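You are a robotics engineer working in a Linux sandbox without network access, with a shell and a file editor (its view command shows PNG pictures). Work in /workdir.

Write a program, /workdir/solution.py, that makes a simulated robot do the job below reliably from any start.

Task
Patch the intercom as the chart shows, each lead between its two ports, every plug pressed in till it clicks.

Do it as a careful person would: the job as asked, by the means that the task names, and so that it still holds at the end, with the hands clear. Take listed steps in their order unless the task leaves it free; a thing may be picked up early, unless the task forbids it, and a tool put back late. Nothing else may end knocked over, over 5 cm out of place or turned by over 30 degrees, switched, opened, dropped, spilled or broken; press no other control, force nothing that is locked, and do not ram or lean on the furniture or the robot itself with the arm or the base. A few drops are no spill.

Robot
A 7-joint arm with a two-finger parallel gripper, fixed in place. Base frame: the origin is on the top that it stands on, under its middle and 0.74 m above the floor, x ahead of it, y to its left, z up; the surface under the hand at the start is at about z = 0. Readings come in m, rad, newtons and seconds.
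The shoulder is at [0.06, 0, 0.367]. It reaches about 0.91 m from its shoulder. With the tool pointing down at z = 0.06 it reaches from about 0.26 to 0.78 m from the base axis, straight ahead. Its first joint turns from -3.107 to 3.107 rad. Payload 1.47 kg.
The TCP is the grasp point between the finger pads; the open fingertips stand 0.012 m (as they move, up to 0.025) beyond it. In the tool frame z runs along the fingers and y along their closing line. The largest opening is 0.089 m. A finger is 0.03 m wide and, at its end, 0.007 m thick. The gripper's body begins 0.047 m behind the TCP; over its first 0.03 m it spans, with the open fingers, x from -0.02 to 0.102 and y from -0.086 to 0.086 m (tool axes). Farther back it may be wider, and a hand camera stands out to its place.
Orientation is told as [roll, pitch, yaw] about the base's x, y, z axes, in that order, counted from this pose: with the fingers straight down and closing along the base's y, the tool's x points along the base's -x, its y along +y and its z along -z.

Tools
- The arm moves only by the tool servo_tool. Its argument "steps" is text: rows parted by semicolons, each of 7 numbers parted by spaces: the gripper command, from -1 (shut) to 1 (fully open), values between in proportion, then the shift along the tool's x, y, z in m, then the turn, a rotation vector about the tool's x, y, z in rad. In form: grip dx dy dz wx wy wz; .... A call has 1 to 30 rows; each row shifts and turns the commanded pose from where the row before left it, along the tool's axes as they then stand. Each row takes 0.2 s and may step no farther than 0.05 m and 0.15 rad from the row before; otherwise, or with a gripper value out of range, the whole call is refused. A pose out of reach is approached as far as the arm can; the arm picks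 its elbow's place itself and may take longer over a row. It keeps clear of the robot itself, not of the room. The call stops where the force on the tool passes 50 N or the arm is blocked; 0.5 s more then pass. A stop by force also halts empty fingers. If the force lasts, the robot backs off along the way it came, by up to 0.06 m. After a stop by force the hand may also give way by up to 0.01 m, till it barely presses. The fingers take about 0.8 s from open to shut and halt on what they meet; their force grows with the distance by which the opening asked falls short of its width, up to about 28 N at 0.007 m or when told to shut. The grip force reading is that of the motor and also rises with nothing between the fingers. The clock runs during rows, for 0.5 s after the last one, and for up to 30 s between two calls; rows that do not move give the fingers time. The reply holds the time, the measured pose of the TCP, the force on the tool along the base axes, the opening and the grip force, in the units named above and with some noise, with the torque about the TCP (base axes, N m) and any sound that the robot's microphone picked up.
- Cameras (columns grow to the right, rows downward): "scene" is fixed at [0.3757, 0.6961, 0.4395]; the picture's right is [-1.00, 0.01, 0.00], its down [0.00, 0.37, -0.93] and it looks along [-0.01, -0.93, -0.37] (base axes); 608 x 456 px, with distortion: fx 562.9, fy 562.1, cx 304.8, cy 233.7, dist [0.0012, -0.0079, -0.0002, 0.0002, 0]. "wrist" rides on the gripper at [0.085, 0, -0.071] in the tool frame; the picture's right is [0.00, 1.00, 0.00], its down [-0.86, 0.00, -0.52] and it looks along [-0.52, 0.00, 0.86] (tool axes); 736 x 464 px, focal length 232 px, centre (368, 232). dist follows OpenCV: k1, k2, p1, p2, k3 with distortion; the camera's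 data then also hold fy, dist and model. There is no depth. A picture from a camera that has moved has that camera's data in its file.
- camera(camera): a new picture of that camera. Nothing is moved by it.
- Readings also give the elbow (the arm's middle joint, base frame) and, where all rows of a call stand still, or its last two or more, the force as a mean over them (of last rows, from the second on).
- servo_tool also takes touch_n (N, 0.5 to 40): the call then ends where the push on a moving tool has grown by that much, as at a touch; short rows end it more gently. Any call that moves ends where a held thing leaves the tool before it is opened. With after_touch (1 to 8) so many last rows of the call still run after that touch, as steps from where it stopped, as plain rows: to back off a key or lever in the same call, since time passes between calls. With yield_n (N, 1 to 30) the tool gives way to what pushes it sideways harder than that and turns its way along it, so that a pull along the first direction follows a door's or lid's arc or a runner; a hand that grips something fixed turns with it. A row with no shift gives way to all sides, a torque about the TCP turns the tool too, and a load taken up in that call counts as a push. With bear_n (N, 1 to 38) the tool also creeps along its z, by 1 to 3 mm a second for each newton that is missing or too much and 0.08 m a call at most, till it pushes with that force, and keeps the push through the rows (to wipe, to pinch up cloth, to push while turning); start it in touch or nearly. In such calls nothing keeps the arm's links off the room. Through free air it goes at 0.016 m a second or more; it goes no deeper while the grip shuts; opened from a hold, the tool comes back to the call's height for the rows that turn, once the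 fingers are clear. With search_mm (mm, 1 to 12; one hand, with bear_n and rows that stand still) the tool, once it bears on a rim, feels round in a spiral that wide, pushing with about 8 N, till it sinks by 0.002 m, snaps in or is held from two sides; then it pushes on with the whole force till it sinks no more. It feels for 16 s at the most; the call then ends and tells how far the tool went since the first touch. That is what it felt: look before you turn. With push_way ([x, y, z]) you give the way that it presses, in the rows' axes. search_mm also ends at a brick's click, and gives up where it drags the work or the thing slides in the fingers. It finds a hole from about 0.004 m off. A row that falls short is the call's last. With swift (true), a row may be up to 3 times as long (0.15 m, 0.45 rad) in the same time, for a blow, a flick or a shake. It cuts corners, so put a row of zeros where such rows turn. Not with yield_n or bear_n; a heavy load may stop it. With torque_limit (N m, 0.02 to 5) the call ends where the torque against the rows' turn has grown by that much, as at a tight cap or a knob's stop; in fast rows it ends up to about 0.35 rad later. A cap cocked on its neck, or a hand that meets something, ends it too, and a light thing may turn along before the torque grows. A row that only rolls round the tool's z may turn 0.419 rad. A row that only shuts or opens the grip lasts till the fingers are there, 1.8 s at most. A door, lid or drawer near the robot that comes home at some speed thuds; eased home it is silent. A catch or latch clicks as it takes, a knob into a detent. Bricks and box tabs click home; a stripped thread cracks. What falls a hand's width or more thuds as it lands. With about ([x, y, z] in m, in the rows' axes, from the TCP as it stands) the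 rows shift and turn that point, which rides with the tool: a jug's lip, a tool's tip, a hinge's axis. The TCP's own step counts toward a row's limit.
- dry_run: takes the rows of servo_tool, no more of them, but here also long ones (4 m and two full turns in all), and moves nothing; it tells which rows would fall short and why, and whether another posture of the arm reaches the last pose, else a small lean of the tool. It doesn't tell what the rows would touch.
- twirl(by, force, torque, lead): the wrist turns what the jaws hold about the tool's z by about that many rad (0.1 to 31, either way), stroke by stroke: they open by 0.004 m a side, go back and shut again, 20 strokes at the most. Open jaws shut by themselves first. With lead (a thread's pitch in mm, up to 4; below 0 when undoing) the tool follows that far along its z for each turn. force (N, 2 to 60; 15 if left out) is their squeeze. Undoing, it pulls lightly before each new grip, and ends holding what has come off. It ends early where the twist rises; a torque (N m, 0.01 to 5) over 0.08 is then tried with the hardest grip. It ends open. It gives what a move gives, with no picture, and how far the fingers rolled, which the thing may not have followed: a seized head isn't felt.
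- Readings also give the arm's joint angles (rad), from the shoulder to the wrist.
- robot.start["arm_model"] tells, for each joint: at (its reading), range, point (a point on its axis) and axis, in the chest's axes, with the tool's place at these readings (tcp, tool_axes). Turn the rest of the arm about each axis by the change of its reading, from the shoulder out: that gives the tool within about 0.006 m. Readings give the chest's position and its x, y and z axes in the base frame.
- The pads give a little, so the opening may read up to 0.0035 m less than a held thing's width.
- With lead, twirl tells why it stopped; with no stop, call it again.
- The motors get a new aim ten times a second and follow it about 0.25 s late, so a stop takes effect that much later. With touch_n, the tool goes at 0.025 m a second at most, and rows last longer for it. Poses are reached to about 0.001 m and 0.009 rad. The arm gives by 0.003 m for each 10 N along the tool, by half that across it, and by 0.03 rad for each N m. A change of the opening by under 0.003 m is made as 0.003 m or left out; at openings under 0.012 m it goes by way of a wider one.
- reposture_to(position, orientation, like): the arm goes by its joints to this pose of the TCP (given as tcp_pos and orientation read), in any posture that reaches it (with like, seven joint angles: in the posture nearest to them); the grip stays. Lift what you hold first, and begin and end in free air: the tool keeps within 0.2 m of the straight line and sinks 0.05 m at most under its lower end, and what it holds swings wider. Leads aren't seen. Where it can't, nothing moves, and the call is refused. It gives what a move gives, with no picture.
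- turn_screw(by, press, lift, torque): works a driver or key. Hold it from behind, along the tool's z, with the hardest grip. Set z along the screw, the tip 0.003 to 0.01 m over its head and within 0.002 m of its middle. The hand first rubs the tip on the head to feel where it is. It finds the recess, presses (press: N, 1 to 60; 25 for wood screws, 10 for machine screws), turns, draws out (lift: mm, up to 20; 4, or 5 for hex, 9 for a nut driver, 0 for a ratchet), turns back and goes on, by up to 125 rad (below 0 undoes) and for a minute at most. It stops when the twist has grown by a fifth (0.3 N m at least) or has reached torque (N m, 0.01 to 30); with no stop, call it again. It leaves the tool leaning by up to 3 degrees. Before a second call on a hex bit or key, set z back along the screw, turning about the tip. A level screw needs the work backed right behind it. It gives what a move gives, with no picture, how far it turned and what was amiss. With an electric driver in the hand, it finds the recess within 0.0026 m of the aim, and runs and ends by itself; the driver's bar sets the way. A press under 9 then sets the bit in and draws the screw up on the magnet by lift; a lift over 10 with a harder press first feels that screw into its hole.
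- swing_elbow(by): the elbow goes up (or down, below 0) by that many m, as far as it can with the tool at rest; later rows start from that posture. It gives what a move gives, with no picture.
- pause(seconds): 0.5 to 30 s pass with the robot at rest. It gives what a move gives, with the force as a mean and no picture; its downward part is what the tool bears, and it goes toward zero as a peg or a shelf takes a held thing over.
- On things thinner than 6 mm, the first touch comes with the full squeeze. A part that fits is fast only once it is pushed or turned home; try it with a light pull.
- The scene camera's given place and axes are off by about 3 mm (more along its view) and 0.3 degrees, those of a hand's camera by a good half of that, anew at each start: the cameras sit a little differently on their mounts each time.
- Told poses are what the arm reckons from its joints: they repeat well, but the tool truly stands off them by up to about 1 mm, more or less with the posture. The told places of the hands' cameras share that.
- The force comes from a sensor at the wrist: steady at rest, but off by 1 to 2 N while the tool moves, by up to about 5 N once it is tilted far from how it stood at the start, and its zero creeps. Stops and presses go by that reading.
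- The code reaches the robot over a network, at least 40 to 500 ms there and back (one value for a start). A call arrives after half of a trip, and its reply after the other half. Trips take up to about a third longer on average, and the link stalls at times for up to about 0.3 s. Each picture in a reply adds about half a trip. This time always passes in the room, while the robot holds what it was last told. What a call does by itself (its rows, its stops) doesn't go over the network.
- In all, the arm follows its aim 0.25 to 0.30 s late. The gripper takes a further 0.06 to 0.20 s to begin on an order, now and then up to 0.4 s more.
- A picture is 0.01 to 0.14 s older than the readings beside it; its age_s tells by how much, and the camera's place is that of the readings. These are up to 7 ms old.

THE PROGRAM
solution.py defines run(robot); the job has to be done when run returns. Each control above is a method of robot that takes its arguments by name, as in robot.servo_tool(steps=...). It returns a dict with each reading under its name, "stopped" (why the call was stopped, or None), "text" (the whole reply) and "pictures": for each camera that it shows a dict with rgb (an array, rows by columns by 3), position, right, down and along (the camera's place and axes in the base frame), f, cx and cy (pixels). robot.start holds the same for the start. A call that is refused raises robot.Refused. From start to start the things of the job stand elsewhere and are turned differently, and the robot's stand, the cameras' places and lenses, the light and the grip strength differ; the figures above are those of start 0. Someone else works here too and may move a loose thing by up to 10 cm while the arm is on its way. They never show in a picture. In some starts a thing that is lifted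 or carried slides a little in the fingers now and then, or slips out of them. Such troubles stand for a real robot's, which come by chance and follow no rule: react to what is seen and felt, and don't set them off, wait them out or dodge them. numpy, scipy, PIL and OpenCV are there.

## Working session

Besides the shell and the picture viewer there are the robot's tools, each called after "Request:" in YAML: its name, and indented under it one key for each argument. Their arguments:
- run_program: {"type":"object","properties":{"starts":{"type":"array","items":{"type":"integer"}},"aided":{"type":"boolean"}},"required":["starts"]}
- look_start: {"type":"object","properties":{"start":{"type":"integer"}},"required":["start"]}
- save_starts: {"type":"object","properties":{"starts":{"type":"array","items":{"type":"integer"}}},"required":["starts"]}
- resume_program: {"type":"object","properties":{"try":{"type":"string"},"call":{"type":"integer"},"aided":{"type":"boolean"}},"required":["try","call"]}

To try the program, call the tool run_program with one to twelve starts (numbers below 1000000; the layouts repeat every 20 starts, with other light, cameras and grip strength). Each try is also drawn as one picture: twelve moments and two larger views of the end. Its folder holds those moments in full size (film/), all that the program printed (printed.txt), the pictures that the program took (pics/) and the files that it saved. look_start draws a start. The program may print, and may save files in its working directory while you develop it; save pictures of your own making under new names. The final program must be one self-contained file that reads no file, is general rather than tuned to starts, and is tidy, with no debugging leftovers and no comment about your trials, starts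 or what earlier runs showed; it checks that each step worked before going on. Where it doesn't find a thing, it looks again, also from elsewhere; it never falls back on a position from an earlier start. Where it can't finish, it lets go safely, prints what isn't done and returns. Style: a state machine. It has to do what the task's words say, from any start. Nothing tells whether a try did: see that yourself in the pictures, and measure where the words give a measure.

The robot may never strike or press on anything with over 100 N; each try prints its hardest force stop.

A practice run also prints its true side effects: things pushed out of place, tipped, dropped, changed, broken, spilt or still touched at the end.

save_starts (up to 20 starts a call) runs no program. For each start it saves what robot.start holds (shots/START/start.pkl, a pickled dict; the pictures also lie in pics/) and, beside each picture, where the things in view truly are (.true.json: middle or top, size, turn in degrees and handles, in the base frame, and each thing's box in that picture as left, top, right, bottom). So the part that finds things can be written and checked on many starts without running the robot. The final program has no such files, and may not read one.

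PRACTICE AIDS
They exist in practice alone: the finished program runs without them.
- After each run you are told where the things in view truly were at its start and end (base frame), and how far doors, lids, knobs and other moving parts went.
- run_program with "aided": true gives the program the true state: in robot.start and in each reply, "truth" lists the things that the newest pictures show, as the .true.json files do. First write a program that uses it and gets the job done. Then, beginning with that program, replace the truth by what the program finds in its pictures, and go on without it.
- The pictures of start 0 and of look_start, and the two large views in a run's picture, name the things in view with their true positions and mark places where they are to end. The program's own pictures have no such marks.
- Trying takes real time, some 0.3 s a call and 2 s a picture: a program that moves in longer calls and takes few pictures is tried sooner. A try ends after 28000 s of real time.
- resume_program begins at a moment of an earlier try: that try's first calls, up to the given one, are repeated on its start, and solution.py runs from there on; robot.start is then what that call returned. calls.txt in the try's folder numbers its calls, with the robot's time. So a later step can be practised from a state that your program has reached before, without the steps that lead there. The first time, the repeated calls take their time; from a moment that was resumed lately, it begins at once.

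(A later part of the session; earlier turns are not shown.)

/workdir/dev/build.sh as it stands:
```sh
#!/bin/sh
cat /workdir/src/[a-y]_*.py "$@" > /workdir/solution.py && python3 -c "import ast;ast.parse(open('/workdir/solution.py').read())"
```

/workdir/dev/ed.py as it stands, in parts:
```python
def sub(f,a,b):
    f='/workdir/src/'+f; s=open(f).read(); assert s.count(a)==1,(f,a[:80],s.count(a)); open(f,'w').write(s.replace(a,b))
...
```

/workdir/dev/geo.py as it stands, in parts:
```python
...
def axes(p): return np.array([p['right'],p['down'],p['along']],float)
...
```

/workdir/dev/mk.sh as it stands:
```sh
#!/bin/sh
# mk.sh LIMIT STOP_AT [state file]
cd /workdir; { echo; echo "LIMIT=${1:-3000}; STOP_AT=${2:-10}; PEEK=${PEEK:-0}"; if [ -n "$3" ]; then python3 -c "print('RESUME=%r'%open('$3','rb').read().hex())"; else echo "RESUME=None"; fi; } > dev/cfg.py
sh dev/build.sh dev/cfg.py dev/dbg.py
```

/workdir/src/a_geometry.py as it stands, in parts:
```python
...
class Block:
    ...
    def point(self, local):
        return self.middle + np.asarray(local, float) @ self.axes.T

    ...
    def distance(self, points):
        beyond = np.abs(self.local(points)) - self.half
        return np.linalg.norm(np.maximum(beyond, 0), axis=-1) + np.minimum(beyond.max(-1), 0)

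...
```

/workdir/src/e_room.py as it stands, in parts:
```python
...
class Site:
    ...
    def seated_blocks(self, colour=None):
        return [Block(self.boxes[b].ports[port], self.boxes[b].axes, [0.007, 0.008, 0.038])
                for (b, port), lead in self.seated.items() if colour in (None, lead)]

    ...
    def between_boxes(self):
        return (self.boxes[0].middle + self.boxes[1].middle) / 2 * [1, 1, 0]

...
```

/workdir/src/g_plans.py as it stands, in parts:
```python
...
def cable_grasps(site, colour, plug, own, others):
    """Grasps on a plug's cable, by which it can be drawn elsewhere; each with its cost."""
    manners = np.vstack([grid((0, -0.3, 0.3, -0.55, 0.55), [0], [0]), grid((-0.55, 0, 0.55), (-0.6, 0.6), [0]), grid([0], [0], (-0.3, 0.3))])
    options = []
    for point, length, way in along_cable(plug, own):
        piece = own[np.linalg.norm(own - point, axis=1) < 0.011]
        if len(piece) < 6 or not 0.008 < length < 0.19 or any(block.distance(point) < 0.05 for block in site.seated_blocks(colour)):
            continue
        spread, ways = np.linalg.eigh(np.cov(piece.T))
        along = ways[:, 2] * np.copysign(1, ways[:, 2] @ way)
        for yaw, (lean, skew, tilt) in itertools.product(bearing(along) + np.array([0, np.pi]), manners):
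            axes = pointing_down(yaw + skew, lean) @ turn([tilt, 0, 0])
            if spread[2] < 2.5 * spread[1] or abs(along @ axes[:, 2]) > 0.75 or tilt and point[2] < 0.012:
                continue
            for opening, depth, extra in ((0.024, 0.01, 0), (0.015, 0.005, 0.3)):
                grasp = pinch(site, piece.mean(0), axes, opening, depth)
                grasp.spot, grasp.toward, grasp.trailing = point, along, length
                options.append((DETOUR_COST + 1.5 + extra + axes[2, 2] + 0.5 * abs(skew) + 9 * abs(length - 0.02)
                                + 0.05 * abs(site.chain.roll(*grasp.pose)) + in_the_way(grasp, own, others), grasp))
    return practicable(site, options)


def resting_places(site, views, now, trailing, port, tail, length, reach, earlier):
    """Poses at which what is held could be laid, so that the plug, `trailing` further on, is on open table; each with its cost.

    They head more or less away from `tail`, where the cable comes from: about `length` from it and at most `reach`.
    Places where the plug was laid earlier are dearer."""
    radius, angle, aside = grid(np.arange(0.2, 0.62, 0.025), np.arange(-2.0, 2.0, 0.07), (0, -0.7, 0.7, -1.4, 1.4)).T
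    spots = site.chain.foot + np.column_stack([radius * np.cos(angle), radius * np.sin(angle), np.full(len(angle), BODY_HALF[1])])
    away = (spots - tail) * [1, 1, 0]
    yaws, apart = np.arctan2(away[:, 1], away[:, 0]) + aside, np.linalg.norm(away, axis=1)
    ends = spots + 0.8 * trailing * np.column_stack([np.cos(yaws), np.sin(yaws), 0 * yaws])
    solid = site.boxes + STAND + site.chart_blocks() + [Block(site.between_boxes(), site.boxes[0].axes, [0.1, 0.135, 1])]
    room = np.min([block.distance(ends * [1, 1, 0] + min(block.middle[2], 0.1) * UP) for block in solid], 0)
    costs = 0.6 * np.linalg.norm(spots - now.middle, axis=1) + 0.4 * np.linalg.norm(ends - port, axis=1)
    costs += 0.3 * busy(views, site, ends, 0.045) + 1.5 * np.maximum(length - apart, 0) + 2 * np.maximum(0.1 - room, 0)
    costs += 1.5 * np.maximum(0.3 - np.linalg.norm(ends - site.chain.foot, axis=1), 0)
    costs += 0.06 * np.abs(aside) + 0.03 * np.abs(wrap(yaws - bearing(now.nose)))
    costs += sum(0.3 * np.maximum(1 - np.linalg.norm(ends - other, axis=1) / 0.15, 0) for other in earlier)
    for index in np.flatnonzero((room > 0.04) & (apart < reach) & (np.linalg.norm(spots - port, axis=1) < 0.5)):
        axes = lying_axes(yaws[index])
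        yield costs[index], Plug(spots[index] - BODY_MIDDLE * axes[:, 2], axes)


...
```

```bash
cd /workdir; cat dev/ed.py; ls runs/022_start4 | grep find_plug | tail -12; ls runs/022_start1 | grep find_plug | tail -8; ls runs/022_start17 | grep find_plug | tail -8; history | tail -5
```

```text
def sub(f,a,b):
    f='/workdir/src/'+f; s=open(f).read(); assert s.count(a)==1,(f,a[:80],s.count(a)); open(f,'w').write(s.replace(a,b))
def between(f,a,z,b):
    f='/workdir/src/'+f; s=open(f).read(); assert s.count(a)==1,(f,a[:80],s.count(a)); i=s.index(a); j=s.index(z,i); open(f,'w').write(s[:i]+b+s[j:])
029_find_plug_yellow.pkl
030_find_plug_yellow.pkl
031_find_plug_yellow.pkl
032_find_plug_red.pkl
033_find_plug_red.pkl
034_find_plug_red.pkl
041_find_plug_red.pkl
042_find_plug_red.pkl
043_find_plug_red.pkl
050_find_plug_orange.pkl
051_find_plug_orange.pkl
052_find_plug_orange.pkl
055_find_plug_blue.pkl
056_find_plug_blue.pkl
057_find_plug_blue.pkl
058_find_plug_blue.pkl
059_find_plug_blue.pkl
065_find_plug_yellow.pkl
066_find_plug_yellow.pkl
067_find_plug_yellow.pkl
041_find_plug_green.pkl
042_find_plug_green.pkl
047_find_plug_yellow.pkl
048_find_plug_yellow.pkl
049_find_plug_yellow.pkl
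055_find_plug_yellow.pkl
056_find_plug_yellow.pkl
057_find_plug_yellow.pkl
```

```bash
cd /workdir/dev; cat > e1.py <<'E'
from ed import *
sub('g_plans.py',"""        if len(piece) < 6 or not 0.008 < length < 0.19 or any(block.distance(point) < 0.05 for block in site.seated_blocks(colour)):
""","""        rooted = any(block.distance(point) < 0.04 and point[2] > block.middle[2] + 0.02 for block in site.seated_blocks(colour))
        if len(piece) < 6 or not 0.008 < length < 0.19 or rooted:
""")
sub('g_plans.py',"""    costs += 1.5 * np.maximum(0.3 - np.linalg.norm(ends - site.chain.foot, axis=1), 0)
""","""    costs += 1.5 * np.maximum(0.3 - np.linalg.norm(ends - site.chain.foot, axis=1), 0)
    costs += 1.5 * np.maximum(0.2 - np.abs((ends - site.between_boxes()) @ site.boxes[0].axes[:, 1]), 0)
""")
E
python3 e1.py; cd /workdir; sh dev/build.sh; cd dev; ls ../runs/022_start4/*.pkl | tail -25 | xargs -n1 basename | tr '\n' ' '; echo; grep -n "== FIND_PLUG\|== GRASP\|cable\|grasps" ../runs/022_start17/log.txt | tail -22
```

```text
035_grasp_red.pkl 036_stand_up_red.pkl 037_stand_up_red.pkl 038_feel_lid_red.pkl 039_feel_lid_red.pkl 040_feel_lid_red.pkl 041_find_plug_red.pkl 042_find_plug_red.pkl 043_find_plug_red.pkl 044_grasp_red.pkl 045_stand_up_red.pkl 046_stand_up_red.pkl 047_feel_lid_red.pkl 048_feel_lid_red.pkl 049_feel_lid_red.pkl 050_find_plug_orange.pkl 051_find_plug_orange.pkl 052_find_plug_orange.pkl 053_grasp_orange.pkl 054_stand_up_orange.pkl 055_stand_up_orange.pkl 056_feel_lid_orange.pkl 057_feel_lid_orange.pkl 058_feel_lid_orange.pkl 059_feel_lid_orange.pkl 
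184:== FIND_PLUG blue (1, 1) call 136 t 256 real 384
193:   grasps 0 []
194:   cable 31 [(2.65, np.float64(0.031)), (2.65, np.float64(0.031))]
195:== GRASP blue (1, 1) call 143 t 267 real 400
208:== FIND_PLUG blue (1, 1) call 154 t 293 real 439
221:   grasps 0 []
222:   cable 41 [(2.63, np.float64(0.022)), (2.69, np.float64(0.03))]
223:== GRASP blue (1, 1) call 165 t 312 real 463
240:== FIND_PLUG green (0, 3) call 179 t 354 real 529
250:   grasps 29 [(0.32, -1.02, [10.0, 17.0], 0.03, True), (0.36, -1.27, [3.0, 19.0], 0.03, True)]
251:   grasps 28 [(0.32, -1.02, [10.0, 17.0], 0.03, True), (0.36, -1.27, [3.0, 19.0], 0.03, True)]
252:== GRASP green (0, 3) call 186 t 360 real 543
317:== FIND_PLUG green (1, 3) call 237 t 466 real 717
326:   grasps 44 [(0.24, 1.06, [-3.0, 17.0], 0.03, False), (0.25, -1.06, [3.0, 17.0], 0.03, False)]
327:== GRASP green (1, 3) call 244 t 478 real 731
391:== FIND_PLUG yellow (0, 0) call 294 t 570 real 876
402:   grasps 48 [(0.01, -1.57, [-6.0, 17.0], 0.03, True), (0.15, 1.57, [6.0, 17.0], 0.03, True)]
403:   grasps 30 [(0.85, -1.27, [3.0, 19.0], 0.023, True), (0.87, -1.57, [-6.0, 21.0], 0.03, True)]
404:== GRASP yellow (0, 0) call 302 t 580 real 887
474:== FIND_PLUG yellow (1, 2) call 357 t 677 real 1033
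484:   grasps 27 [(0.34, 1.59, [6.0, 17.0], 0.03, False), (0.38, 1.29, [-3.0, 19.0], 0.03, False)]
485:== GRASP yellow (1, 2) call 365 t 688 real 1047
```

```bash
cd /workdir; cp -r src src_v5; sh dev/mk.sh 3300 10
```

```text
(no output)
```

Request:
run_program:
  starts: [4,1,9,17]
  aided: true

```text
start 4: the program ran to its end; ended at 1703 s after 758 calls; force stops 0; side effects: ic orange lead b is still touched; ic orange lead is still touched; picture: runs/025_start4/film.png
truly, at the start (base frame, m): red patch lead middle [0.437, 0.109, 0.003]; red plug middle [0.332, 0.159, 0.007], turned -105.0 degrees; red plug middle [0.321, 0.118, 0.007], turned -105.0 degrees; blue patch lead middle [0.438, -0.399, 0.003]; blue plug middle [0.32, -0.407, 0.007], turned -57.0 degrees; blue plug middle [0.343, -0.442, 0.007], turned -57.0 degrees; yellow patch lead middle [0.338, 0.049, 0.003]; yellow plug middle [0.223, 0.067, 0.007], turned -89.0 degrees; yellow plug middle [0.224, 0.025, 0.007], turned -89.0 degrees; green patch lead middle [0.267, -0.588, 0.003]; green plug middle [0.178, -0.513, 0.007], turned -119.0 degrees; green plug middle [0.157, -0.55, 0.007], turned -119.0 degrees; orange patch lead middle [0.487, 0.282, 0.003]; orange plug middle [0.37, 0.284, 0.007], turned -81.0 degrees; orange plug middle [0.377, 0.243, 0.007], turned -81.0 degrees; patch chart middle [0.602, -0.238, 0.133], turned -86.0 degrees
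truly, at the end (base frame, m): red patch lead middle [0.347, -0.171, 0.074]; red plug middle [0.251, -0.2, 0.042], turned -90.0 degrees; red plug middle [0.39, -0.099, 0.067], turned -90.0 degrees; blue patch lead middle [0.3, -0.251, 0.08]; blue plug middle [0.39, -0.151, 0.067], turned 90.0 degrees; blue plug middle [0.251, -0.299, 0.042], turned 90.0 degrees; yellow patch lead middle [0.308, -0.186, 0.067]; yellow plug middle [0.39, -0.2, 0.068], turned -90.0 degrees; yellow plug middle [0.25, -0.099, 0.043], turned 90.0 degrees; green patch lead middle [0.267, -0.588, 0.003]; green plug middle [0.178, -0.513, 0.007], turned -119.0 degrees; green plug middle [0.157, -0.55, 0.007], turned -119.0 degrees; orange patch lead middle [0.274, -0.262, 0.085]; orange plug middle [0.39, -0.3, 0.067], turned 90.0 degrees; orange plug middle [0.235, -0.151, 0.055], turned 90.0 degrees; patch chart middle [0.602, -0.238, 0.133], turned -86.0 degrees
BMCCCC Y0:fgssblwlwpR Y1:+ R1:fgssblwlwpR R0:fgssblwlwlwpR O0:fgssbllwpR O1:+ B0:fgsssblwpRI B1:fgssbllwlwlwlwlwpR O1:fgsd O1:fgssbllwpR O0:fg O0:fgsd O0:fgssbllwlwlwlw | seated 7 t 1703 real 3321 Counter({'snap': 9, 'pop, ': 1})

start 1: the program ran to its end; ended at 1737 s after 791 calls; force stops 0; side effects: none; picture: runs/025_start1/film.png
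truly, at the start (base frame, m): red patch lead middle [0.243, 0.538, 0.003]; red plug middle [0.126, 0.53, 0.007], turned -75.0 degrees; red plug middle [0.137, 0.489, 0.007], turned -75.0 degrees; blue patch lead middle [0.262, 0.087, 0.004]; blue plug middle [0.175, 0.072, 0.007], turned -52.0 degrees; yellow patch lead middle [0.45, 0.538, 0.003]; yellow plug middle [0.337, 0.506, 0.007], turned -64.0 degrees; yellow plug middle [0.355, 0.469, 0.007], turned -64.0 degrees; green patch lead middle [0.446, -0.074, 0.003]; green plug middle [0.326, -0.082, 0.007], turned -59.0 degrees; green plug middle [0.348, -0.118, 0.007], turned -59.0 degrees; orange patch lead middle [0.232, 0.647, 0.003]; orange plug middle [0.115, 0.636, 0.007], turned -74.0 degrees; orange plug middle [0.127, 0.596, 0.007], turned -74.0 degrees; patch chart middle [0.567, 0.161, 0.133], turned -92.0 degrees
truly, at the end (base frame, m): red patch lead middle [0.322, 0.288, 0.082]; red plug middle [0.25, 0.251, 0.042], turned 90.0 degrees; blue patch lead middle [0.321, 0.236, 0.067]; yellow patch lead middle [0.02, 0.561, 0.006]; yellow plug middle [-0.041, 0.599, 0.008], turned -158.0 degrees; yellow plug middle [0.203, 0.503, 0.009], turned 82.0 degrees; green patch lead middle [0.31, 0.223, 0.141]; green plug middle [0.25, 0.201, 0.042], turned 90.0 degrees; orange patch lead middle [0.232, 0.647, 0.003]; orange plug middle [0.115, 0.636, 0.007], turned -74.0 degrees; orange plug middle [0.127, 0.596, 0.007], turned -74.0 degrees
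BMC B0:fgsssblwplwlwplwlwlwlwplwlwpld B0:fgsssblwlwpR B1:+ G1:+ G0:+ R1:+ R0:fgsssssd R0:+ Y0:fgssbllwpR Y1:fgssbllwlwlwpR O0:fg | seated 8 t 1736 real 3304 Counter({'snap': 8, 'pop': 2, 'thud': 1})

start 9: the program ran to its end; ended at 1385 s after 726 calls; force stops 0; side effects: none; picture: runs/025_start9/film.png
truly, at the start (base frame, m): red patch lead middle [0.366, 0.204, 0.005]; red plug middle [0.248, 0.232, 0.007], turned -95.0 degrees; red plug middle [0.253, 0.18, 0.007], turned -90.0 degrees; blue patch lead middle [0.384, -0.334, 0.003]; blue plug middle [0.284, -0.287, 0.007], turned -78.0 degrees; blue plug middle [0.293, -0.329, 0.007], turned -78.0 degrees; yellow patch lead middle [0.366, 0.169, 0.005]; yellow plug middle [0.267, 0.103, 0.007], turned -48.0 degrees; yellow plug middle [0.3, 0.076, 0.007], turned -48.0 degrees; green patch lead middle [0.274, -0.362, 0.003]; green plug middle [0.182, -0.287, 0.007], turned -109.0 degrees; green plug middle [0.168, -0.327, 0.007], turned -109.0 degrees; orange patch lead middle [0.357, 0.279, 0.003]; orange plug middle [0.252, 0.331, 0.007], turned -106.0 degrees; orange plug middle [0.241, 0.291, 0.007], turned -106.0 degrees; patch chart middle [0.521, -0.177, 0.133], turned -80.0 degrees
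truly, at the end (base frame, m): red patch lead middle [0.237, -0.052, 0.099]; red plug middle [0.2, -0.1, 0.042], turned -91.0 degrees; red plug middle [0.34, 0.0, 0.067], turned -89.0 degrees; blue patch lead middle [0.246, -0.097, 0.125]; blue plug middle [0.34, -0.049, 0.067], turned -90.0 degrees; blue plug middle [0.2, -0.2, 0.042], turned 90.0 degrees; yellow patch lead middle [0.241, -0.08, 0.084]; yellow plug middle [0.2, 0.0, 0.042], turned -90.0 degrees; yellow plug middle [0.34, -0.099, 0.067], turned 90.0 degrees; green patch lead middle [0.252, -0.194, 0.099]; green plug middle [0.2, -0.149, 0.042], turned 90.0 degrees; green plug middle [0.34, -0.15, 0.067], turned -90.0 degrees; orange patch lead middle [0.297, -0.106, 0.113]; orange plug middle [0.2, -0.049, 0.042], turned -89.0 degrees; orange plug middle [0.34, -0.199, 0.067], turned 90.0 degrees; patch chart middle [0.521, -0.177, 0.133], turned -80.0 degrees
BMC Y0:fgssblwlwpR Y1:fgssblwlwpR R1:fgssd R1:fgssblwlwpR R0:fgssblwlwlwpR O0:fgssbllwplwlwlwpR O1:+ G0:+ G1:+ B0:fgssbllwlwpR B1:fcgm B1:+I | seated 10 t 1385 real 2948 Counter({'snap': 10})

start 17: the program ran to its end; ended at 1765 s after 943 calls; force stops 0; side effects: ic orange lead a is still touched; ic red lead is still touched; ic yellow lead is still touched; ic orange lead is still touched; picture: runs/025_start17/film.png
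truly, at the start (base frame, m): red patch lead middle [0.165, 0.327, 0.003]; red plug middle [0.055, 0.366, 0.007], turned -99.0 degrees; red plug middle [0.048, 0.324, 0.007], turned -99.0 degrees; blue patch lead middle [0.383, -0.123, 0.003]; blue plug middle [0.27, -0.119, 0.007], turned -66.0 degrees; blue plug middle [0.287, -0.157, 0.007], turned -66.0 degrees; yellow patch lead middle [0.39, 0.349, 0.003]; yellow plug middle [0.287, 0.294, 0.007], turned -51.0 degrees; yellow plug middle [0.313, 0.261, 0.007], turned -51.0 degrees; green patch lead middle [0.345, -0.269, 0.003]; orange patch lead middle [0.312, 0.508, 0.003]; orange plug middle [0.203, 0.55, 0.007], turned -101.0 degrees; orange plug middle [0.196, 0.508, 0.007], turned -101.0 degrees; patch chart middle [0.525, 0.082, 0.133], turned -85.0 degrees
truly, at the end (base frame, m): red patch lead middle [0.287, 0.102, 0.12]; red plug middle [0.2, 0.1, 0.043], turned 90.0 degrees; red plug middle [0.34, 0.199, 0.068], turned -90.0 degrees; blue patch lead middle [0.313, 0.07, 0.082]; blue plug middle [0.2, 0.0, 0.042], turned -90.0 degrees; blue plug middle [0.34, 0.15, 0.067], turned -89.0 degrees; yellow patch lead middle [0.229, 0.111, 0.083]; yellow plug middle [0.2, 0.201, 0.042], turned 90.0 degrees; yellow plug middle [0.34, 0.1, 0.067], turned 90.0 degrees; green patch lead middle [0.224, 0.034, 0.093]; green plug middle [0.341, 0.05, 0.068], turned 90.0 degrees; green plug middle [0.2, 0.049, 0.042], turned 90.0 degrees; orange patch lead middle [0.252, 0.09, 0.069]; orange plug middle [0.258, 0.114, 0.062], turned 90.0 degrees; orange plug middle [0.2, 0.15, 0.043], turned -90.0 degrees; patch chart middle [0.526, 0.082, 0.133], turned -85.0 degrees
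BMC B0:+ B1:fcgm B1:fgsssblwpR G0:+I G1:+ B1:+I G0:fcg G0:fcgm G0:fgssblwlwpRI G1:+ Y0:fgssbllwlwpR Y1:+ R1:+ R0:fgssblwlwpR O0:fgsssblwlwpR O1:fgss | seated 9 t 1765 real 3321 Counter({'snap': 12, 'pop': 3})
```

```bash
cd /workdir; cat dev/why.py dev/lg.py; grep -n "pop\|thud" runs/025_*/log.txt | cut -c1-260; grep -h "^== " runs/025_start4/log.txt | awk '{print $2,$3,$4$5,$7,$9}' | tail -75 | tr '\n' ';'
```

```text
import sys,re,glob
# why.py RUNPREFIX : one line for each attempt that did not end in R
for d in sorted(glob.glob(f'/workdir/runs/{sys.argv[1]}*')):
    print(d[-11:]); A=[]; 
    for l in open(d+'/log.txt'):
        m=re.match(r'== (\w+) (\w+) \((\d), (\d)\) call (\d+)',l)
        if m and m[1] in('FIND_PLUG','UNPLUG'): A.append([f'{m[2][0].upper()}{m[3]}@{m[5]}',[]])
        if A: A[-1][1].append(l.rstrip())
    for name,L in A:
        T='\n'.join(L)
        if '== RELEASE' in T and 'pop' not in T: continue
        o=[]
        for l in L:
            l=re.sub(r'\s+',' ',l).replace('[ ','[').replace(' ]',']')
            if m:=re.match(r'== (\w+)',l): 
                if m[1] not in('FIND_PLUG','CHOOSE'): o.append(m[1][:4])
            elif m:=re.match(r' plug (\[.*?\]) nose (\[.*?\]) x.up (\S+) err \[.*?\] (\d+)deg',l): o.append(f'{m[1]}n{m[2]}r{m[3]}'+(f'ERR{m[4]}' if int(m[4])>12 else ''))
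            elif 'no plug' in l: o.append('noplug')
            elif m:=re.match(r' (grasps|shifting) (\d+) \[\(?([\d.]*)',l): o.append(f'{m[1][0]}{m[2]}/{m[3][:3]}')
            elif 'REFUSED' in l: o.append('REF')
            elif 'no route' in l: o.append('nr')
            elif 'shift None' in l: o.append('gone')
            elif m:=re.match(r" #(\d+) .*?(\{'touch_n': 5\})? ?\[.*F (\[.*?\]) w (\S+) .*(stopped|left)",l):
                if m[2] or 'repost' in l or 'left' in l: o.append(f'#{m[1]}'+('left' if 'left' in l else 'T'))
            if ' pop' in l: o.append('POP')
        s=' '.join(o); s=re.sub(r'( nr)+',' nr',s); s=re.sub(r'( REF)+',' REF',s); s=re.sub(r'(noplug )+','noplug ',s)
        print(' ',name,s.replace('0.','.')[:260])
import sys,re,glob
# lg.py run from_call to_call [v]
d=glob.glob(f'/workdir/runs/{sys.argv[1]}')[0]; a=int(sys.argv[2]) if len(sys.argv)>2 else 0; b=int(sys.argv[3]) if len(sys.argv)>3 else 1e9; v=len(sys.argv)>4
call=0; out=''; nr=0; pics=[]
for l in open(d+'/log.txt'):
    l=l.rstrip(); m=re.search(r'#(\d+) ',l) or re.search(r' call (\d+)',l)
    if m: call=int(m.group(1))
    if not a<=call<=b: continue
    l=re.sub(r'np\.float\d\d|array|, dtype=float32','',l); l=re.sub(r'\s+',' ',l).replace('[ ','[').replace(' ]',']')
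    l=l.replace('the force on the tool changed by as much as was asked','TOUCH').replace('stopped in row','row').replace('it sank and bears again, or is held from two sides','SANK').replace("'touch_n': ",'T').replace('servo_ ','')
    l=re.sub(r'; the? ?c?o?m?m?.*?( snap| thud| click|$)',r'\1',l)
    if 'no route' in l: nr+=1; last=l; continue
    if nr: print('  ',last,'x',nr); nr=0
    if l.startswith(' pic'): 
        pics.append(l[5:8]); continue
    if l.startswith('== CHOOSE'): continue
    if l.startswith(' #') and not v and not ('row' in l or 'thud' in l): continue
    print((('['+','.join(pics)+']') if pics else '')+l[:230]); pics=[]
runs/025_start1/log.txt:728:      #563 repost t1252 n1  [0.519 0.344 0.247] F [0.2 0.8 0.7] w 0.0299 J 0.0 -0.0 -1.2  thud
runs/025_start1/log.txt:1009:      #785 repost t1730 n1  [0.284 0.593 0.188] F [ 0.2  0.2 -1.3] w 0.0299 J -0.0 0.0 2.8  pop
runs/025_start1/log.txt:1011:      #787 repost t1732 n1  [0.002 0.599 0.118] F [ 18.2 -10.7  -1.3] w 0.0292 J -0.0 -0.0 2.7  pop
runs/025_start17/log.txt:226:      #178 servo_ t345 n1 {'touch_n': 5} [0.32  0.159 0.185] F [-0.1  0.3 -0.3] w 0.03 J 0.1 -0.0 -2.6 stopped in row 1: the force on the tool changed by as much as was asked; the commanded pose now lies on the ro pop
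runs/025_start17/log.txt:406:      #317 repost t610 n1  [0.337 0.303 0.229] F [-0.1  0.6 -0.6] w 0.03 J 0.1 -0.0 -2.3  pop
runs/025_start17/log.txt:604:      #468 servo_ t872 n26 {'touch_n': 5} [ 0.305 -0.03   0.245] F [-0.1  0.6 -0.7] w 0.0036 J 0.1 0.2 1.0  pop
runs/025_start4/log.txt:533:      #406 repost t912 n1  [ 0.491 -0.44   0.182] F [-0.5 -0.8  0.7] w 0.03 J -0.0 -0.0 -2.4  pop, pop
FEEL_LID orange (1,4) 380 850;SWEEP orange (1,4) 384 857;PRESS orange (1,4) 386 860;RELEASE orange (1,4) 393 888;CHOOSE orange (1,4) 397 895;FIND_PLUG blue (0,4) 397 895;GRASP blue (0,4) 411 920;STAND_UP blue (0,4) 418 940;STAND_UP blue (0,4) 429 975;STAND_UP blue (0,4) 448 1012;BRING blue (0,4) 448 1012;FEEL_LID blue (0,4) 451 1025;SWEEP blue (0,4) 455 1031;PRESS blue (0,4) 457 1034;RELEASE blue (0,4) 465 1048;CHOOSE blue (0,4) 469 1056;INSPECT blue (0,4) 469 1056;CHOOSE blue (0,4) 478 1071;FIND_PLUG blue (1,1) 478 1071;GRASP blue (1,1) 486 1086;STAND_UP blue (1,1) 493 1104;STAND_UP blue (1,1) 515 1148;BRING blue (1,1) 515 1148;FEEL_LID blue (1,1) 518 1163;FEEL_LID blue (1,1) 522 1170;SWEEP blue (1,1) 526 1178;FEEL_LID blue (1,1) 528 1182;SWEEP blue (1,1) 532 1190;FEEL_LID blue (1,1) 534 1194;SWEEP blue (1,1) 538 1201;FEEL_LID blue (1,1) 541 1207;SWEEP blue (1,1) 545 1214;FEEL_LID blue (1,1) 548 1221;SWEEP blue (1,1) 552 1229;PRESS blue (1,1) 555 1236;RELEASE blue (1,1) 564 1251;CHOOSE blue (1,1) 568 1260;FIND_PLUG orange (1,4) 568 1260;GRASP orange (1,4) 576 1274;STAND_UP orange (1,4) 583 1293;PUT_DOWN orange (1,4) 583 1293;CHOOSE orange (1,4) 591 1319;FIND_PLUG orange (1,4) 591 1319;GRASP orange (1,4) 599 1332;STAND_UP orange (1,4) 606 1351;STAND_UP orange (1,4) 629 1396;BRING orange (1,4) 629 1396;FEEL_LID orange (1,4) 632 1406;FEEL_LID orange (1,4) 636 1413;SWEEP orange (1,4) 640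 1421;PRESS orange (1,4) 642 1424;RELEASE orange (1,4) 650 1454;CHOOSE orange (1,4) 654 1461;FIND_PLUG orange (0,1) 654 1461;GRASP orange (0,1) 665 1478;CHOOSE orange (0,1) 673 1498;FIND_PLUG orange (0,1) 673 1498;GRASP orange (0,1) 683 1518;STAND_UP orange (0,1) 690 1538;PUT_DOWN orange (0,1) 690 1538;CHOOSE orange (0,1) 698 1574;FIND_PLUG orange (0,1) 698 1574;GRASP orange (0,1) 705 1584;STAND_UP orange (0,1) 712 1602;STAND_UP orange (0,1) 727 1632;BRING orange (0,1) 727 1632;FEEL_LID orange (0,1) 731 1652;FEEL_LID orange (0,1) 735 1658;SWEEP orange (0,1) 739 1666;FEEL_LID orange (0,1) 741 1670;SWEEP orange (0,1) 745 1678;FEEL_LID orange (0,1) 747 1681;SWEEP orange (0,1) 751 1689;FEEL_LID orange (0,1) 754 1695;SWEEP orange (0,1) 758 1703;
```

View /workdir/runs/025_start9/film.png

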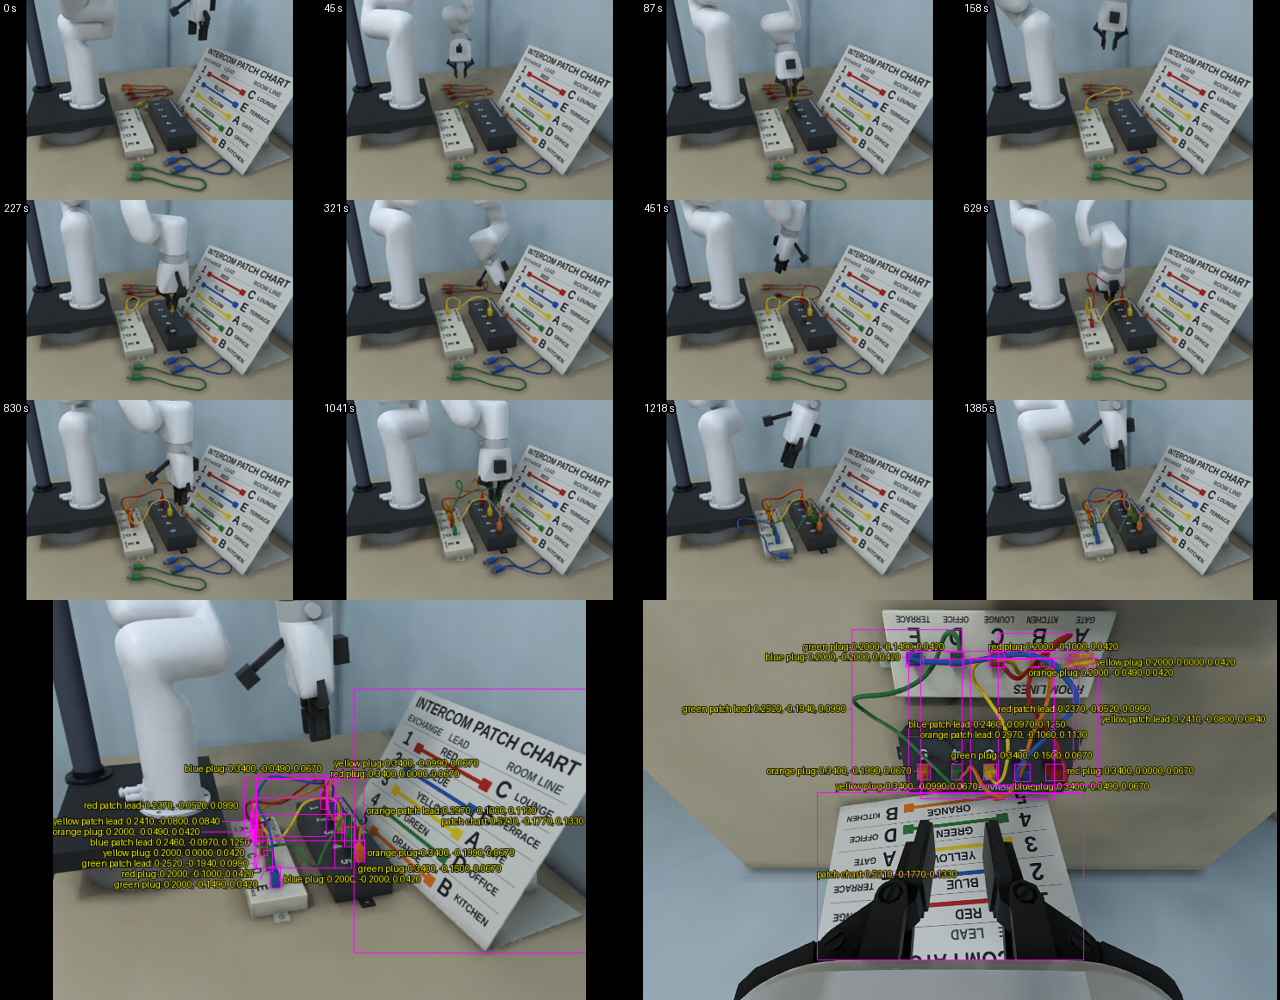

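```bash
cd /workdir/dev; python3 lg.py 025_start4 386 412 v | cut -c1-170; echo ------; python3 lg.py 025_start17 168 182 v| cut -c1-170; echo -----; python3 lg.py 025_start17 305 320 v| cut -c1-170; echo ----;  python3 lg.py 025_start1 772 791 v| cut -c1-170
```

```text
 #386 t860 n4 {T4} [0.39 -0.295 0.114] F [-0.4 -0.5 0.7] w 0.0141 J -0.2 -0.0 -2.2
== PRESS orange (1, 4) call 386 t 860 real 1497
 #387 t861 n3 [0.389 -0.296 0.114] F [-0.2 -0.5 0.8] w 0.0141 J -0.2 -0.0 -2.2
 #388 t863 n9 {T7} [0.39 -0.296 0.11] F [-0.7 -0.5 1.9] w 0.0141 J -0.2 -0.0 -2.2 row 5: TOUCH
 #389 t881 n3 {'bear_n': 12, 'search_mm': 4} [0.392 -0.294 0.103] F [-4. 5.6 12.3] w 0.0141 J -0.2 -0.1 -2.2
 #390 t882 n4 [0.391 -0.295 0.103] F [-1.4 2. 9.8] w 0.0141 J -0.1 -0.0 -2.3
 #391 t884 n4 [0.391 -0.295 0.103] F [-1.2 0.4 12.5] w 0.0141 J -0.1 -0.0 -2.3
 #392 t886 n4 [0.39 -0.295 0.103] F [-1.8 2. 14.6] w 0.0141 J -0.1 -0.0 -2.3
 #393 t888 n4 [0.39 -0.296 0.1] F [1.2 -2.6 10.2] w 0.0141 J -0.1 0.0 -2.3 snap
== RELEASE orange (1, 4) call 393 t 888 real 1570
 #394 t889 n2 [0.39 -0.297 0.099] F [-2.2 3.2 9.8] w 0.0141 J -0.1 0.0 -2.3
 #395 t891 n1 [0.39 -0.297 0.099] F [-0.6 -0.8 1.] w 0.0218 J -0.1 0.0 -2.3
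 #396 t894 n2 {T5} [0.389 -0.299 0.155] F [-0.4 -0.3 -1.7] w 0.0218 J -0.1 0.0 -2.3
 #397 t895 n1 [0.389 -0.298 0.155] F [-0.1 -0.7 -1.4] w 0.03 J -0.1 0.0 -2.3
== FIND_PLUG blue (0, 4) call 397 t 895 real 1587
 #398 t897 n2 {T5} [0.389 -0.299 0.164] F [-1. -0.8 -0.1] w 0.03 J -0.1 0.0 -2.3 row 1: TOUCH
 #399 t899 n1 {T5} [0.376 -0.309 0.163] F [0.4 0.3 -1.7] w 0.0296 J -0.1 0.0 -2.3 row 1: TOUCH
 #400 t901 n2 {T5} [0.375 -0.308 0.171] F [-0.7 -0.1 -0.6] w 0.03 J -0.1 0.0 -2.3 row 1: TOUCH
 #401 t903 n1 {T5} [0.358 -0.311 0.169] F [0.6 0.1 -1.7] w 0.0296 J -0.1 0.0 -2.4 row 1: TOUCH
 #402 t904 n2 {T5} [0.358 -0.311 0.174] F [0.7 0. -2.2] w 0.0296 J -0.1 0.0 -2.4 row 1: TOUCH
 #403 t906 n1 {T5} [0.384 -0.311 0.175] F [-1.3 -0.2 0.1] w 0.03 J -0.1 0.0 -2.3
 #404 t908 n2 {T5} [0.383 -0.31 0.18] F [-0.4 0.7 -2.6] w 0.03 J -0.1 0.0 -2.3 row 1: TOUCH
 #405 t910 n1 {T5} [0.371 -0.29 0.18] F [0.2 -0.8 -1.4] w 0.0296 J -0.1 -0.0 -2.3
    no route (swing) [-0.623 0.091 -0.12 2.414 -0.01 0.623 -2.307] [0.492 -0.44 0.181] 1.58 x 1
 #406 repost t912 n1 [0.491 -0.44 0.182] F [-0.5 -0.8 0.7] w 0.03 J -0.0 -0.0 -2.4 pop, pop
[058] #408 repost t916 n1 [0.234 -0.459 0.113] F [-0.5 -1.1 0.9] w 0.03 J 0.0 -0.0 -2.8
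[059] #410 repost t920 n1 [0.302 -0.574 0.114] F [-0.7 -1.2 0.8] w 0.03 J 0.0 0.1 -2.8
[060] plug [0.32 -0.405 0.007] nose [-0.76 -0.65 0.] x.up 0.0 err [-0.4 0.6 0.] 1deg
 plug [0.344 -0.441 0.007] nose [-0.76 -0.65 0.] x.up 0.0 err [-0.6 1.2 0.] 1deg
 grasps 34 [(0.91, 1.02, [-10.0, 17.0], 0.023, True), (0.94, 1.27, [-3.0, 19.0], 0.023, True)]
 grasps 54 [(0.07, 1.57, [6.0, 17.0], 0.03, True), (0.09, -1.57, [-6.0, 17.0], 0.03, True)]
== GRASP blue (0, 4) call 411 t 920 real 1645
 #412 repost t929 n1 [0.354 -0.432 0.172] F [-0.5 -0.9 0.7] w 0.03 J -0.0 0.0 1.4
------
 #168 t329 n1 [0.338 0.151 0.1] F [-0.4 0.6 -0.5] w 0.024 J 0.0 -0.1 -2.5
 #169 t331 n2 {T5} [0.338 0.152 0.116] F [0.1 0.1 -0.7] w 0.024 J 0.0 -0.1 -2.5 row 1: TOUCH
 #170 t333 n2 {T5} [0.338 0.151 0.158] F [-0.2 0.1 -1.3] w 0.024 J 0.0 -0.0 -2.6
 #171 t334 n1 [0.338 0.151 0.159] F [-0.1 0.1 -1.2] w 0.03 J 0.0 -0.0 -2.6
== FIND_PLUG green (0, 3) call 171 t 334 real 591
 #172 t336 n2 {T5} [0.338 0.151 0.179] F [-0.4 0.3 -2.8] w 0.03 J 0.0 -0.0 -2.6 row 2: TOUCH
 #173 t338 n1 {T5} [0.318 0.166 0.179] F [0.2 0.1 -0.7] w 0.03 J 0.1 -0.0 -2.5
 #174 t339 n2 {T5} [0.318 0.166 0.181] F [0.4 0.1 -2.9] w 0.03 J 0.1 -0.0 -2.5 row 1: TOUCH
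 #175 t340 n1 {T5} [0.342 0.172 0.18] F [-2.2 -1.5 -4.2] w 0.0304 J 0.1 -0.0 -2.5
 #176 t342 n1 {T5} [0.341 0.171 0.182] F [-1.4 -0.8 -3.4] w 0.0304 J 0.1 -0.0 -2.6 row 1: TOUCH
 #177 t343 n1 {T5} [0.321 0.16 0.182] F [0.2 0.2 -1.4] w 0.03 J 0.1 -0.0 -2.6
 #178 t345 n1 {T5} [0.32 0.159 0.185] F [-0.1 0.3 -0.3] w 0.03 J 0.1 -0.0 -2.6 row 1: TOUCH
 #179 t346 n1 {T5} [0.313 0.183 0.184] F [0. 0. -0.4] w 0.03 J 0.1 0.0 -2.5
    no route (swing) [0.546 -0.29 0.101 2.812 0.002 0.586 -2.489] [0.366 -0.233 0.184] 2.08 x 1
 #180 repost t348 n1 [0.409 -0.003 0.187] F [0. 0.4 0.] w 0.03 J 0.0 -0.0 -2.6
 #181 repost t350 n1 [0.366 -0.234 0.184] F [-0.1 0.4 0.] w 0.03 J -0.1 -0.0 -2.7
-----
 #305 t594 n1 {T5} [0.335 0.067 0.139] F [2.1 -0.3 -5.6] w 0.024 J -0.0 0.1 -3.0 row 1: TOUCH
 #306 t595 n1 {T5} [0.335 0.067 0.139] F [0.5 -0.3 -4.7] w 0.024 J -0.0 0.1 -3.0 row 1: TOUCH
 #307 t596 n1 {T5} [0.356 0.054 0.14] F [-1.4 0.9 -3.7] w 0.024 J -0.1 0.0 -3.0
 #308 t597 n1 [0.356 0.054 0.14] F [-1.1 0.7 -3.9] w 0.03 J -0.1 0.0 -3.0
== FIND_PLUG blue (1, 1) call 308 t 597 real 1104
 #309 t598 n3 {T5} [0.356 0.054 0.142] F [-1.2 1. -4.2] w 0.03 J -0.1 0.0 -3.0 row 1: TOUCH
 #310 t600 n1 {T5} [0.342 0.067 0.142] F [1.1 0.3 -5.] w 0.03 J -0.0 0.1 -3.0 row 1: TOUCH
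 #311 t601 n3 {T5} [0.341 0.066 0.142] F [0.4 0.5 -4.8] w 0.03 J -0.0 0.1 -3.0 row 1: TOUCH
 #312 t603 n1 {T5} [0.35 0.077 0.141] F [-1.2 -0.9 -5.1] w 0.0304 J -0.0 0.1 -3.0 row 1: TOUCH
 #313 t604 n3 {T5} [0.349 0.077 0.142] F [-0.3 -0.4 -4.4] w 0.03 J -0.0 0.1 -3.0 row 1: TOUCH
 #314 t606 n1 {T5} [0.335 0.058 0.141] F [1.6 0.9 -5.7] w 0.03 J -0.1 0.0 -3.0
 #315 t607 n3 {T5} [0.336 0.057 0.142] F [1.1 0.6 -5.2] w 0.03 J -0.1 0.0 -3.0 row 1: TOUCH
 #316 t608 n1 {T5} [0.357 0.069 0.142] F [-1.6 0.2 -4.1] w 0.03 J -0.0 0.0 -3.0
    no route (swing) [0.262 -0.096 -0.047 2.768 0.047 0.548 -2.974] [0.337 0.303 0.229] -3.13 x 1
 #317 repost t610 n1 [0.337 0.303 0.229] F [-0.1 0.6 -0.6] w 0.03 J 0.1 -0.0 -2.3 pop
[044] #319 repost t613 n1 [0.428 0.061 0.223] F [0. 0.6 -0.6] w 0.03 J 0.0 -0.0 -2.4
 #320 repost t614 n1 [0.354 -0.159 0.212] F [-0.1 0.8 -0.3] w 0.03 J -0.0 -0.0 -2.6
----
 #772 t1706 n4 [0.389 0.25 0.098] F [3. 1.2 16.1] w 0.0139 J 0.2 0.3 1.9 snap
== RELEASE yellow (1, 2) call 772 t 1706 real 3232
 #773 t1708 n2 [0.389 0.25 0.098] F [1.9 2.2 -2.3] w 0.0139 J 0.2 0.3 1.9
 #774 t1709 n1 [0.389 0.25 0.099] F [0.2 1.1 0.2] w 0.0221 J 0.2 0.3 1.9
 #775 t1712 n2 {T5} [0.389 0.25 0.158] F [0.2 1.3 -3.5] w 0.0221 J 0.1 0.2 2.0
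 #776 t1713 n1 [0.389 0.25 0.159] F [0.4 0.8 -1.9] w 0.0299 J 0.1 0.3 2.0
== FIND_PLUG orange (0, 1) call 776 t 1713 real 3248
 #777 t1715 n2 {T5} [0.389 0.25 0.163] F [-0.3 0.9 -0.6] w 0.0299 J 0.1 0.3 2.0 row 1: TOUCH
 #778 t1717 n1 {T5} [0.381 0.274 0.162] F [0.6 -0.2 -2.3] w 0.0296 J 0.2 0.2 2.0
 #779 t1719 n2 {T5} [0.382 0.274 0.185] F [0.4 0.5 -1.3] w 0.0299 J 0.2 0.2 2.1 row 2: TOUCH
 #780 t1721 n1 {T5} [0.396 0.293 0.183] F [0.3 -1.1 -3.9] w 0.0299 J 0.2 0.2 2.1
 #781 t1722 n2 {T5} [0.396 0.293 0.187] F [-0.1 0.2 -1.4] w 0.0299 J 0.2 0.2 2.1 row 1: TOUCH
 #782 t1724 n1 {T5} [0.391 0.304 0.185] F [0.3 -0.8 -3.] w 0.0299 J 0.2 0.2 2.1 row 1: TOUCH
 #783 t1726 n2 {T5} [0.391 0.303 0.188] F [0.4 -1. -3.7] w 0.0299 J 0.2 0.2 2.1 row 1: TOUCH
 #784 t1728 n1 {T5} [0.4 0.282 0.189] F [0.1 1.3 -0.2] w 0.0299 J 0.1 0.2 2.1
    no route (swing) [0.513 0.077 0.147 2.426 0.199 0.543 2.063] [0.284 0.593 0.19] -1.57 x 1
 #785 repost t1730 n1 [0.284 0.593 0.188] F [0.2 0.2 -1.3] w 0.0299 J -0.0 0.0 2.8 pop
[091] #787 repost t1732 n1 [0.002 0.599 0.118] F [18.2 -10.7 -1.3] w 0.0292 J -0.0 -0.0 2.7 pop
 #788 t1733 n1 [-0.011 0.599 0.118] F [20.8 -13.7 2.2] w 0.0296 J -0.0 0.0 2.7
[092] #790 repost t1736 n1 [0.119 0.708 0.123] F [0.4 1.1 0.2] w 0.0299 J 0.0 -0.0 1.5
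[093] plug [0.128 0.597 0.007] nose [-0.96 -0.26 0.] x.up 0.0 err [-0.6 0.4 0.] 1deg
 plug [0.117 0.637 0.007] nose [-0.96 -0.27 0.] x.up 0.0 err [0.1 0.4 0.] 0deg
 grasps 59 [(0.16, -1.57, [-6.0, 17.0], 0.03, True), (0.2, 1.57, [6.0, 17.0], 0.03, True)]
 grasps 61 [(0.06, -1.57, [-6.0, 17.0], 0.03, True), (0.1, 1.57, [6.0, 17.0], 0.03, True)]
== GRASP orange (0, 1) call 791 t 1736 real 3304
```

```bash
cd /workdir/dev; cat common.py | head -80; cat t_h.py; ls ../runs/025_start4/film ../runs/025_start4/pics | head -30
```

```text
import sys,pickle,time,glob,os
exec(''.join(open(f).read() for f in sorted(glob.glob('/workdir/src/[a-y]_*.py'))))
np.set_printoptions(precision=3,suppress=True,linewidth=200)
def loadv(f):
    p=pickle.load(open(f,'rb')); r=p['read']
    v=View(p,np.array(r['tcp_pos']),Rotation.from_euler('xyz',r['orientation']).as_matrix()@TOOL_AT_ZERO,r['gripper_width']); v.truth=p['truth']; return v
S12=(0,1,2,3,4,5,8,9,10,13,17,19)
PAINT={'red':(255,0,0),'orange':(255,128,0),'yellow':(255,255,0),'green':(0,255,0),'blue':(0,80,255)}
def paint(v): return np.clip(sum(v.colour[k][...,None]*np.array(c) for k,c in PAINT.items())+0.2*v.grey[...,None],0,255).astype(np.uint8)
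def bright(im): return cv2.convertScaleAbs(im,alpha=min(2.2,235/np.percentile(im,97)))
def sheet(ims,cols,f='/workdir/dev/v.png'):
    H=max(i.shape[0] for i in ims);W=max(i.shape[1] for i in ims); o=np.zeros((-(-len(ims)//cols)*H,cols*W,3),np.uint8)
    for i,im in enumerate(ims): o[i//cols*H:i//cols*H+im.shape[0],i%cols*W:i%cols*W+im.shape[1]]=im
    cv2.imwrite(f,o[...,::-1])
def loadfull(f):
    p=pickle.load(open(f,'rb')); v=loadv(f); v.remount(p['mount'])
    if p['white'] is not None: v.sort_colours(p['white'])
    v.raw=p; return v
def true_plugs(truth,col):
    out=[]
    for t in truth or []:
        if t['name']==col+' plug':
            y=np.radians(t['yaw']-90); ti=np.radians(t['tilt']); n=np.sin(ti)*heading(y)-np.cos(ti)*UP
            out.append((np.array(t['centre'])+0.0105*n,n))
    return out
def crop(v,X,H=40,S=5,img=None):
    c=v.project(X)[0]; M=np.array([[S,0,-(c[0]-H)*S],[0,S,-(c[1]-H)*S]])
    im=cv2.warpAffine(v.rgb if img is None else img,M,(2*H*S,2*H*S),flags=cv2.INTER_CUBIC)
    return (bright(im) if img is None else im),lambda P:((v.project(P)[0]-c+H)*S)
def hull(im,uv,col): cv2.polylines(im,[cv2.convexHull((uv*16).astype(np.int32))],True,col,1,cv2.LINE_AA,4)
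def site_of(v):
    s=Site(None); s.boxes=[Box(p,n) for p,n in zip(v.raw['boxes'],('room','exchange'))]; s.chart=v.raw['chart']; s.seated=v.raw.get('seated',{}); return s
def draw_plug(im,pr,p,col=(255,255,255)):
    hull(im,pr(p.origin+grid((-.008,.008),(-.007,.007),(-.025,0))@p.axes.T),col); hull(im,pr(p.origin+grid((-.00585,.00585),(-.004,.004),(.014,0))@p.axes.T),(0,255,255))
def pics(run,*ns): return [loadfull(glob.glob(f'/workdir/runs/{run}/{n:03d}_*.pkl')[0]) for n in ns]
def full_site(run,v):
    s=site_of(v); n=int(run.split('start')[1])%20; s.chain=Chain(pickle.load(open(f'/workdir/shots/{n}/start.pkl','rb'))); return s
def dots(im,uv,col):
    for u in uv: cv2.circle(im,tuple(np.round(u).astype(int).tolist()),1,col,-1)
from common import *
# t_h.py run cols n... : crop round the fingertips
run=sys.argv[1]; ims=[]
for n,v in zip(sys.argv[3:],pics(run,*map(int,sys.argv[3:]))):
    im,pr=crop(v,v.tcp+v.tool@[0,0,.03],90,2); im=np.ascontiguousarray(im); cv2.putText(im,n,(4,16),0,.6,(255,0,255),2); ims.append(im)
sheet(ims,int(sys.argv[2]))
../runs/025_start4/film:
00_0s.png
01_58s.png
02_105s.png
03_178s.png
04_249s.png
05_402s.png
06_556s.png
07_819s.png
08_962s.png
09_1187s.png
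10_1387s.png
11_1703s.png

../runs/025_start4/pics:
000_scene.json
000_scene.png
000_wrist.json
000_wrist.png
002_wrist.json
002_wrist.png
005_wrist.json
005_wrist.png
007_wrist.json
007_wrist.png
010_wrist.json
010_wrist.png
017_wrist.json
017_wrist.png
019_wrist.json
```

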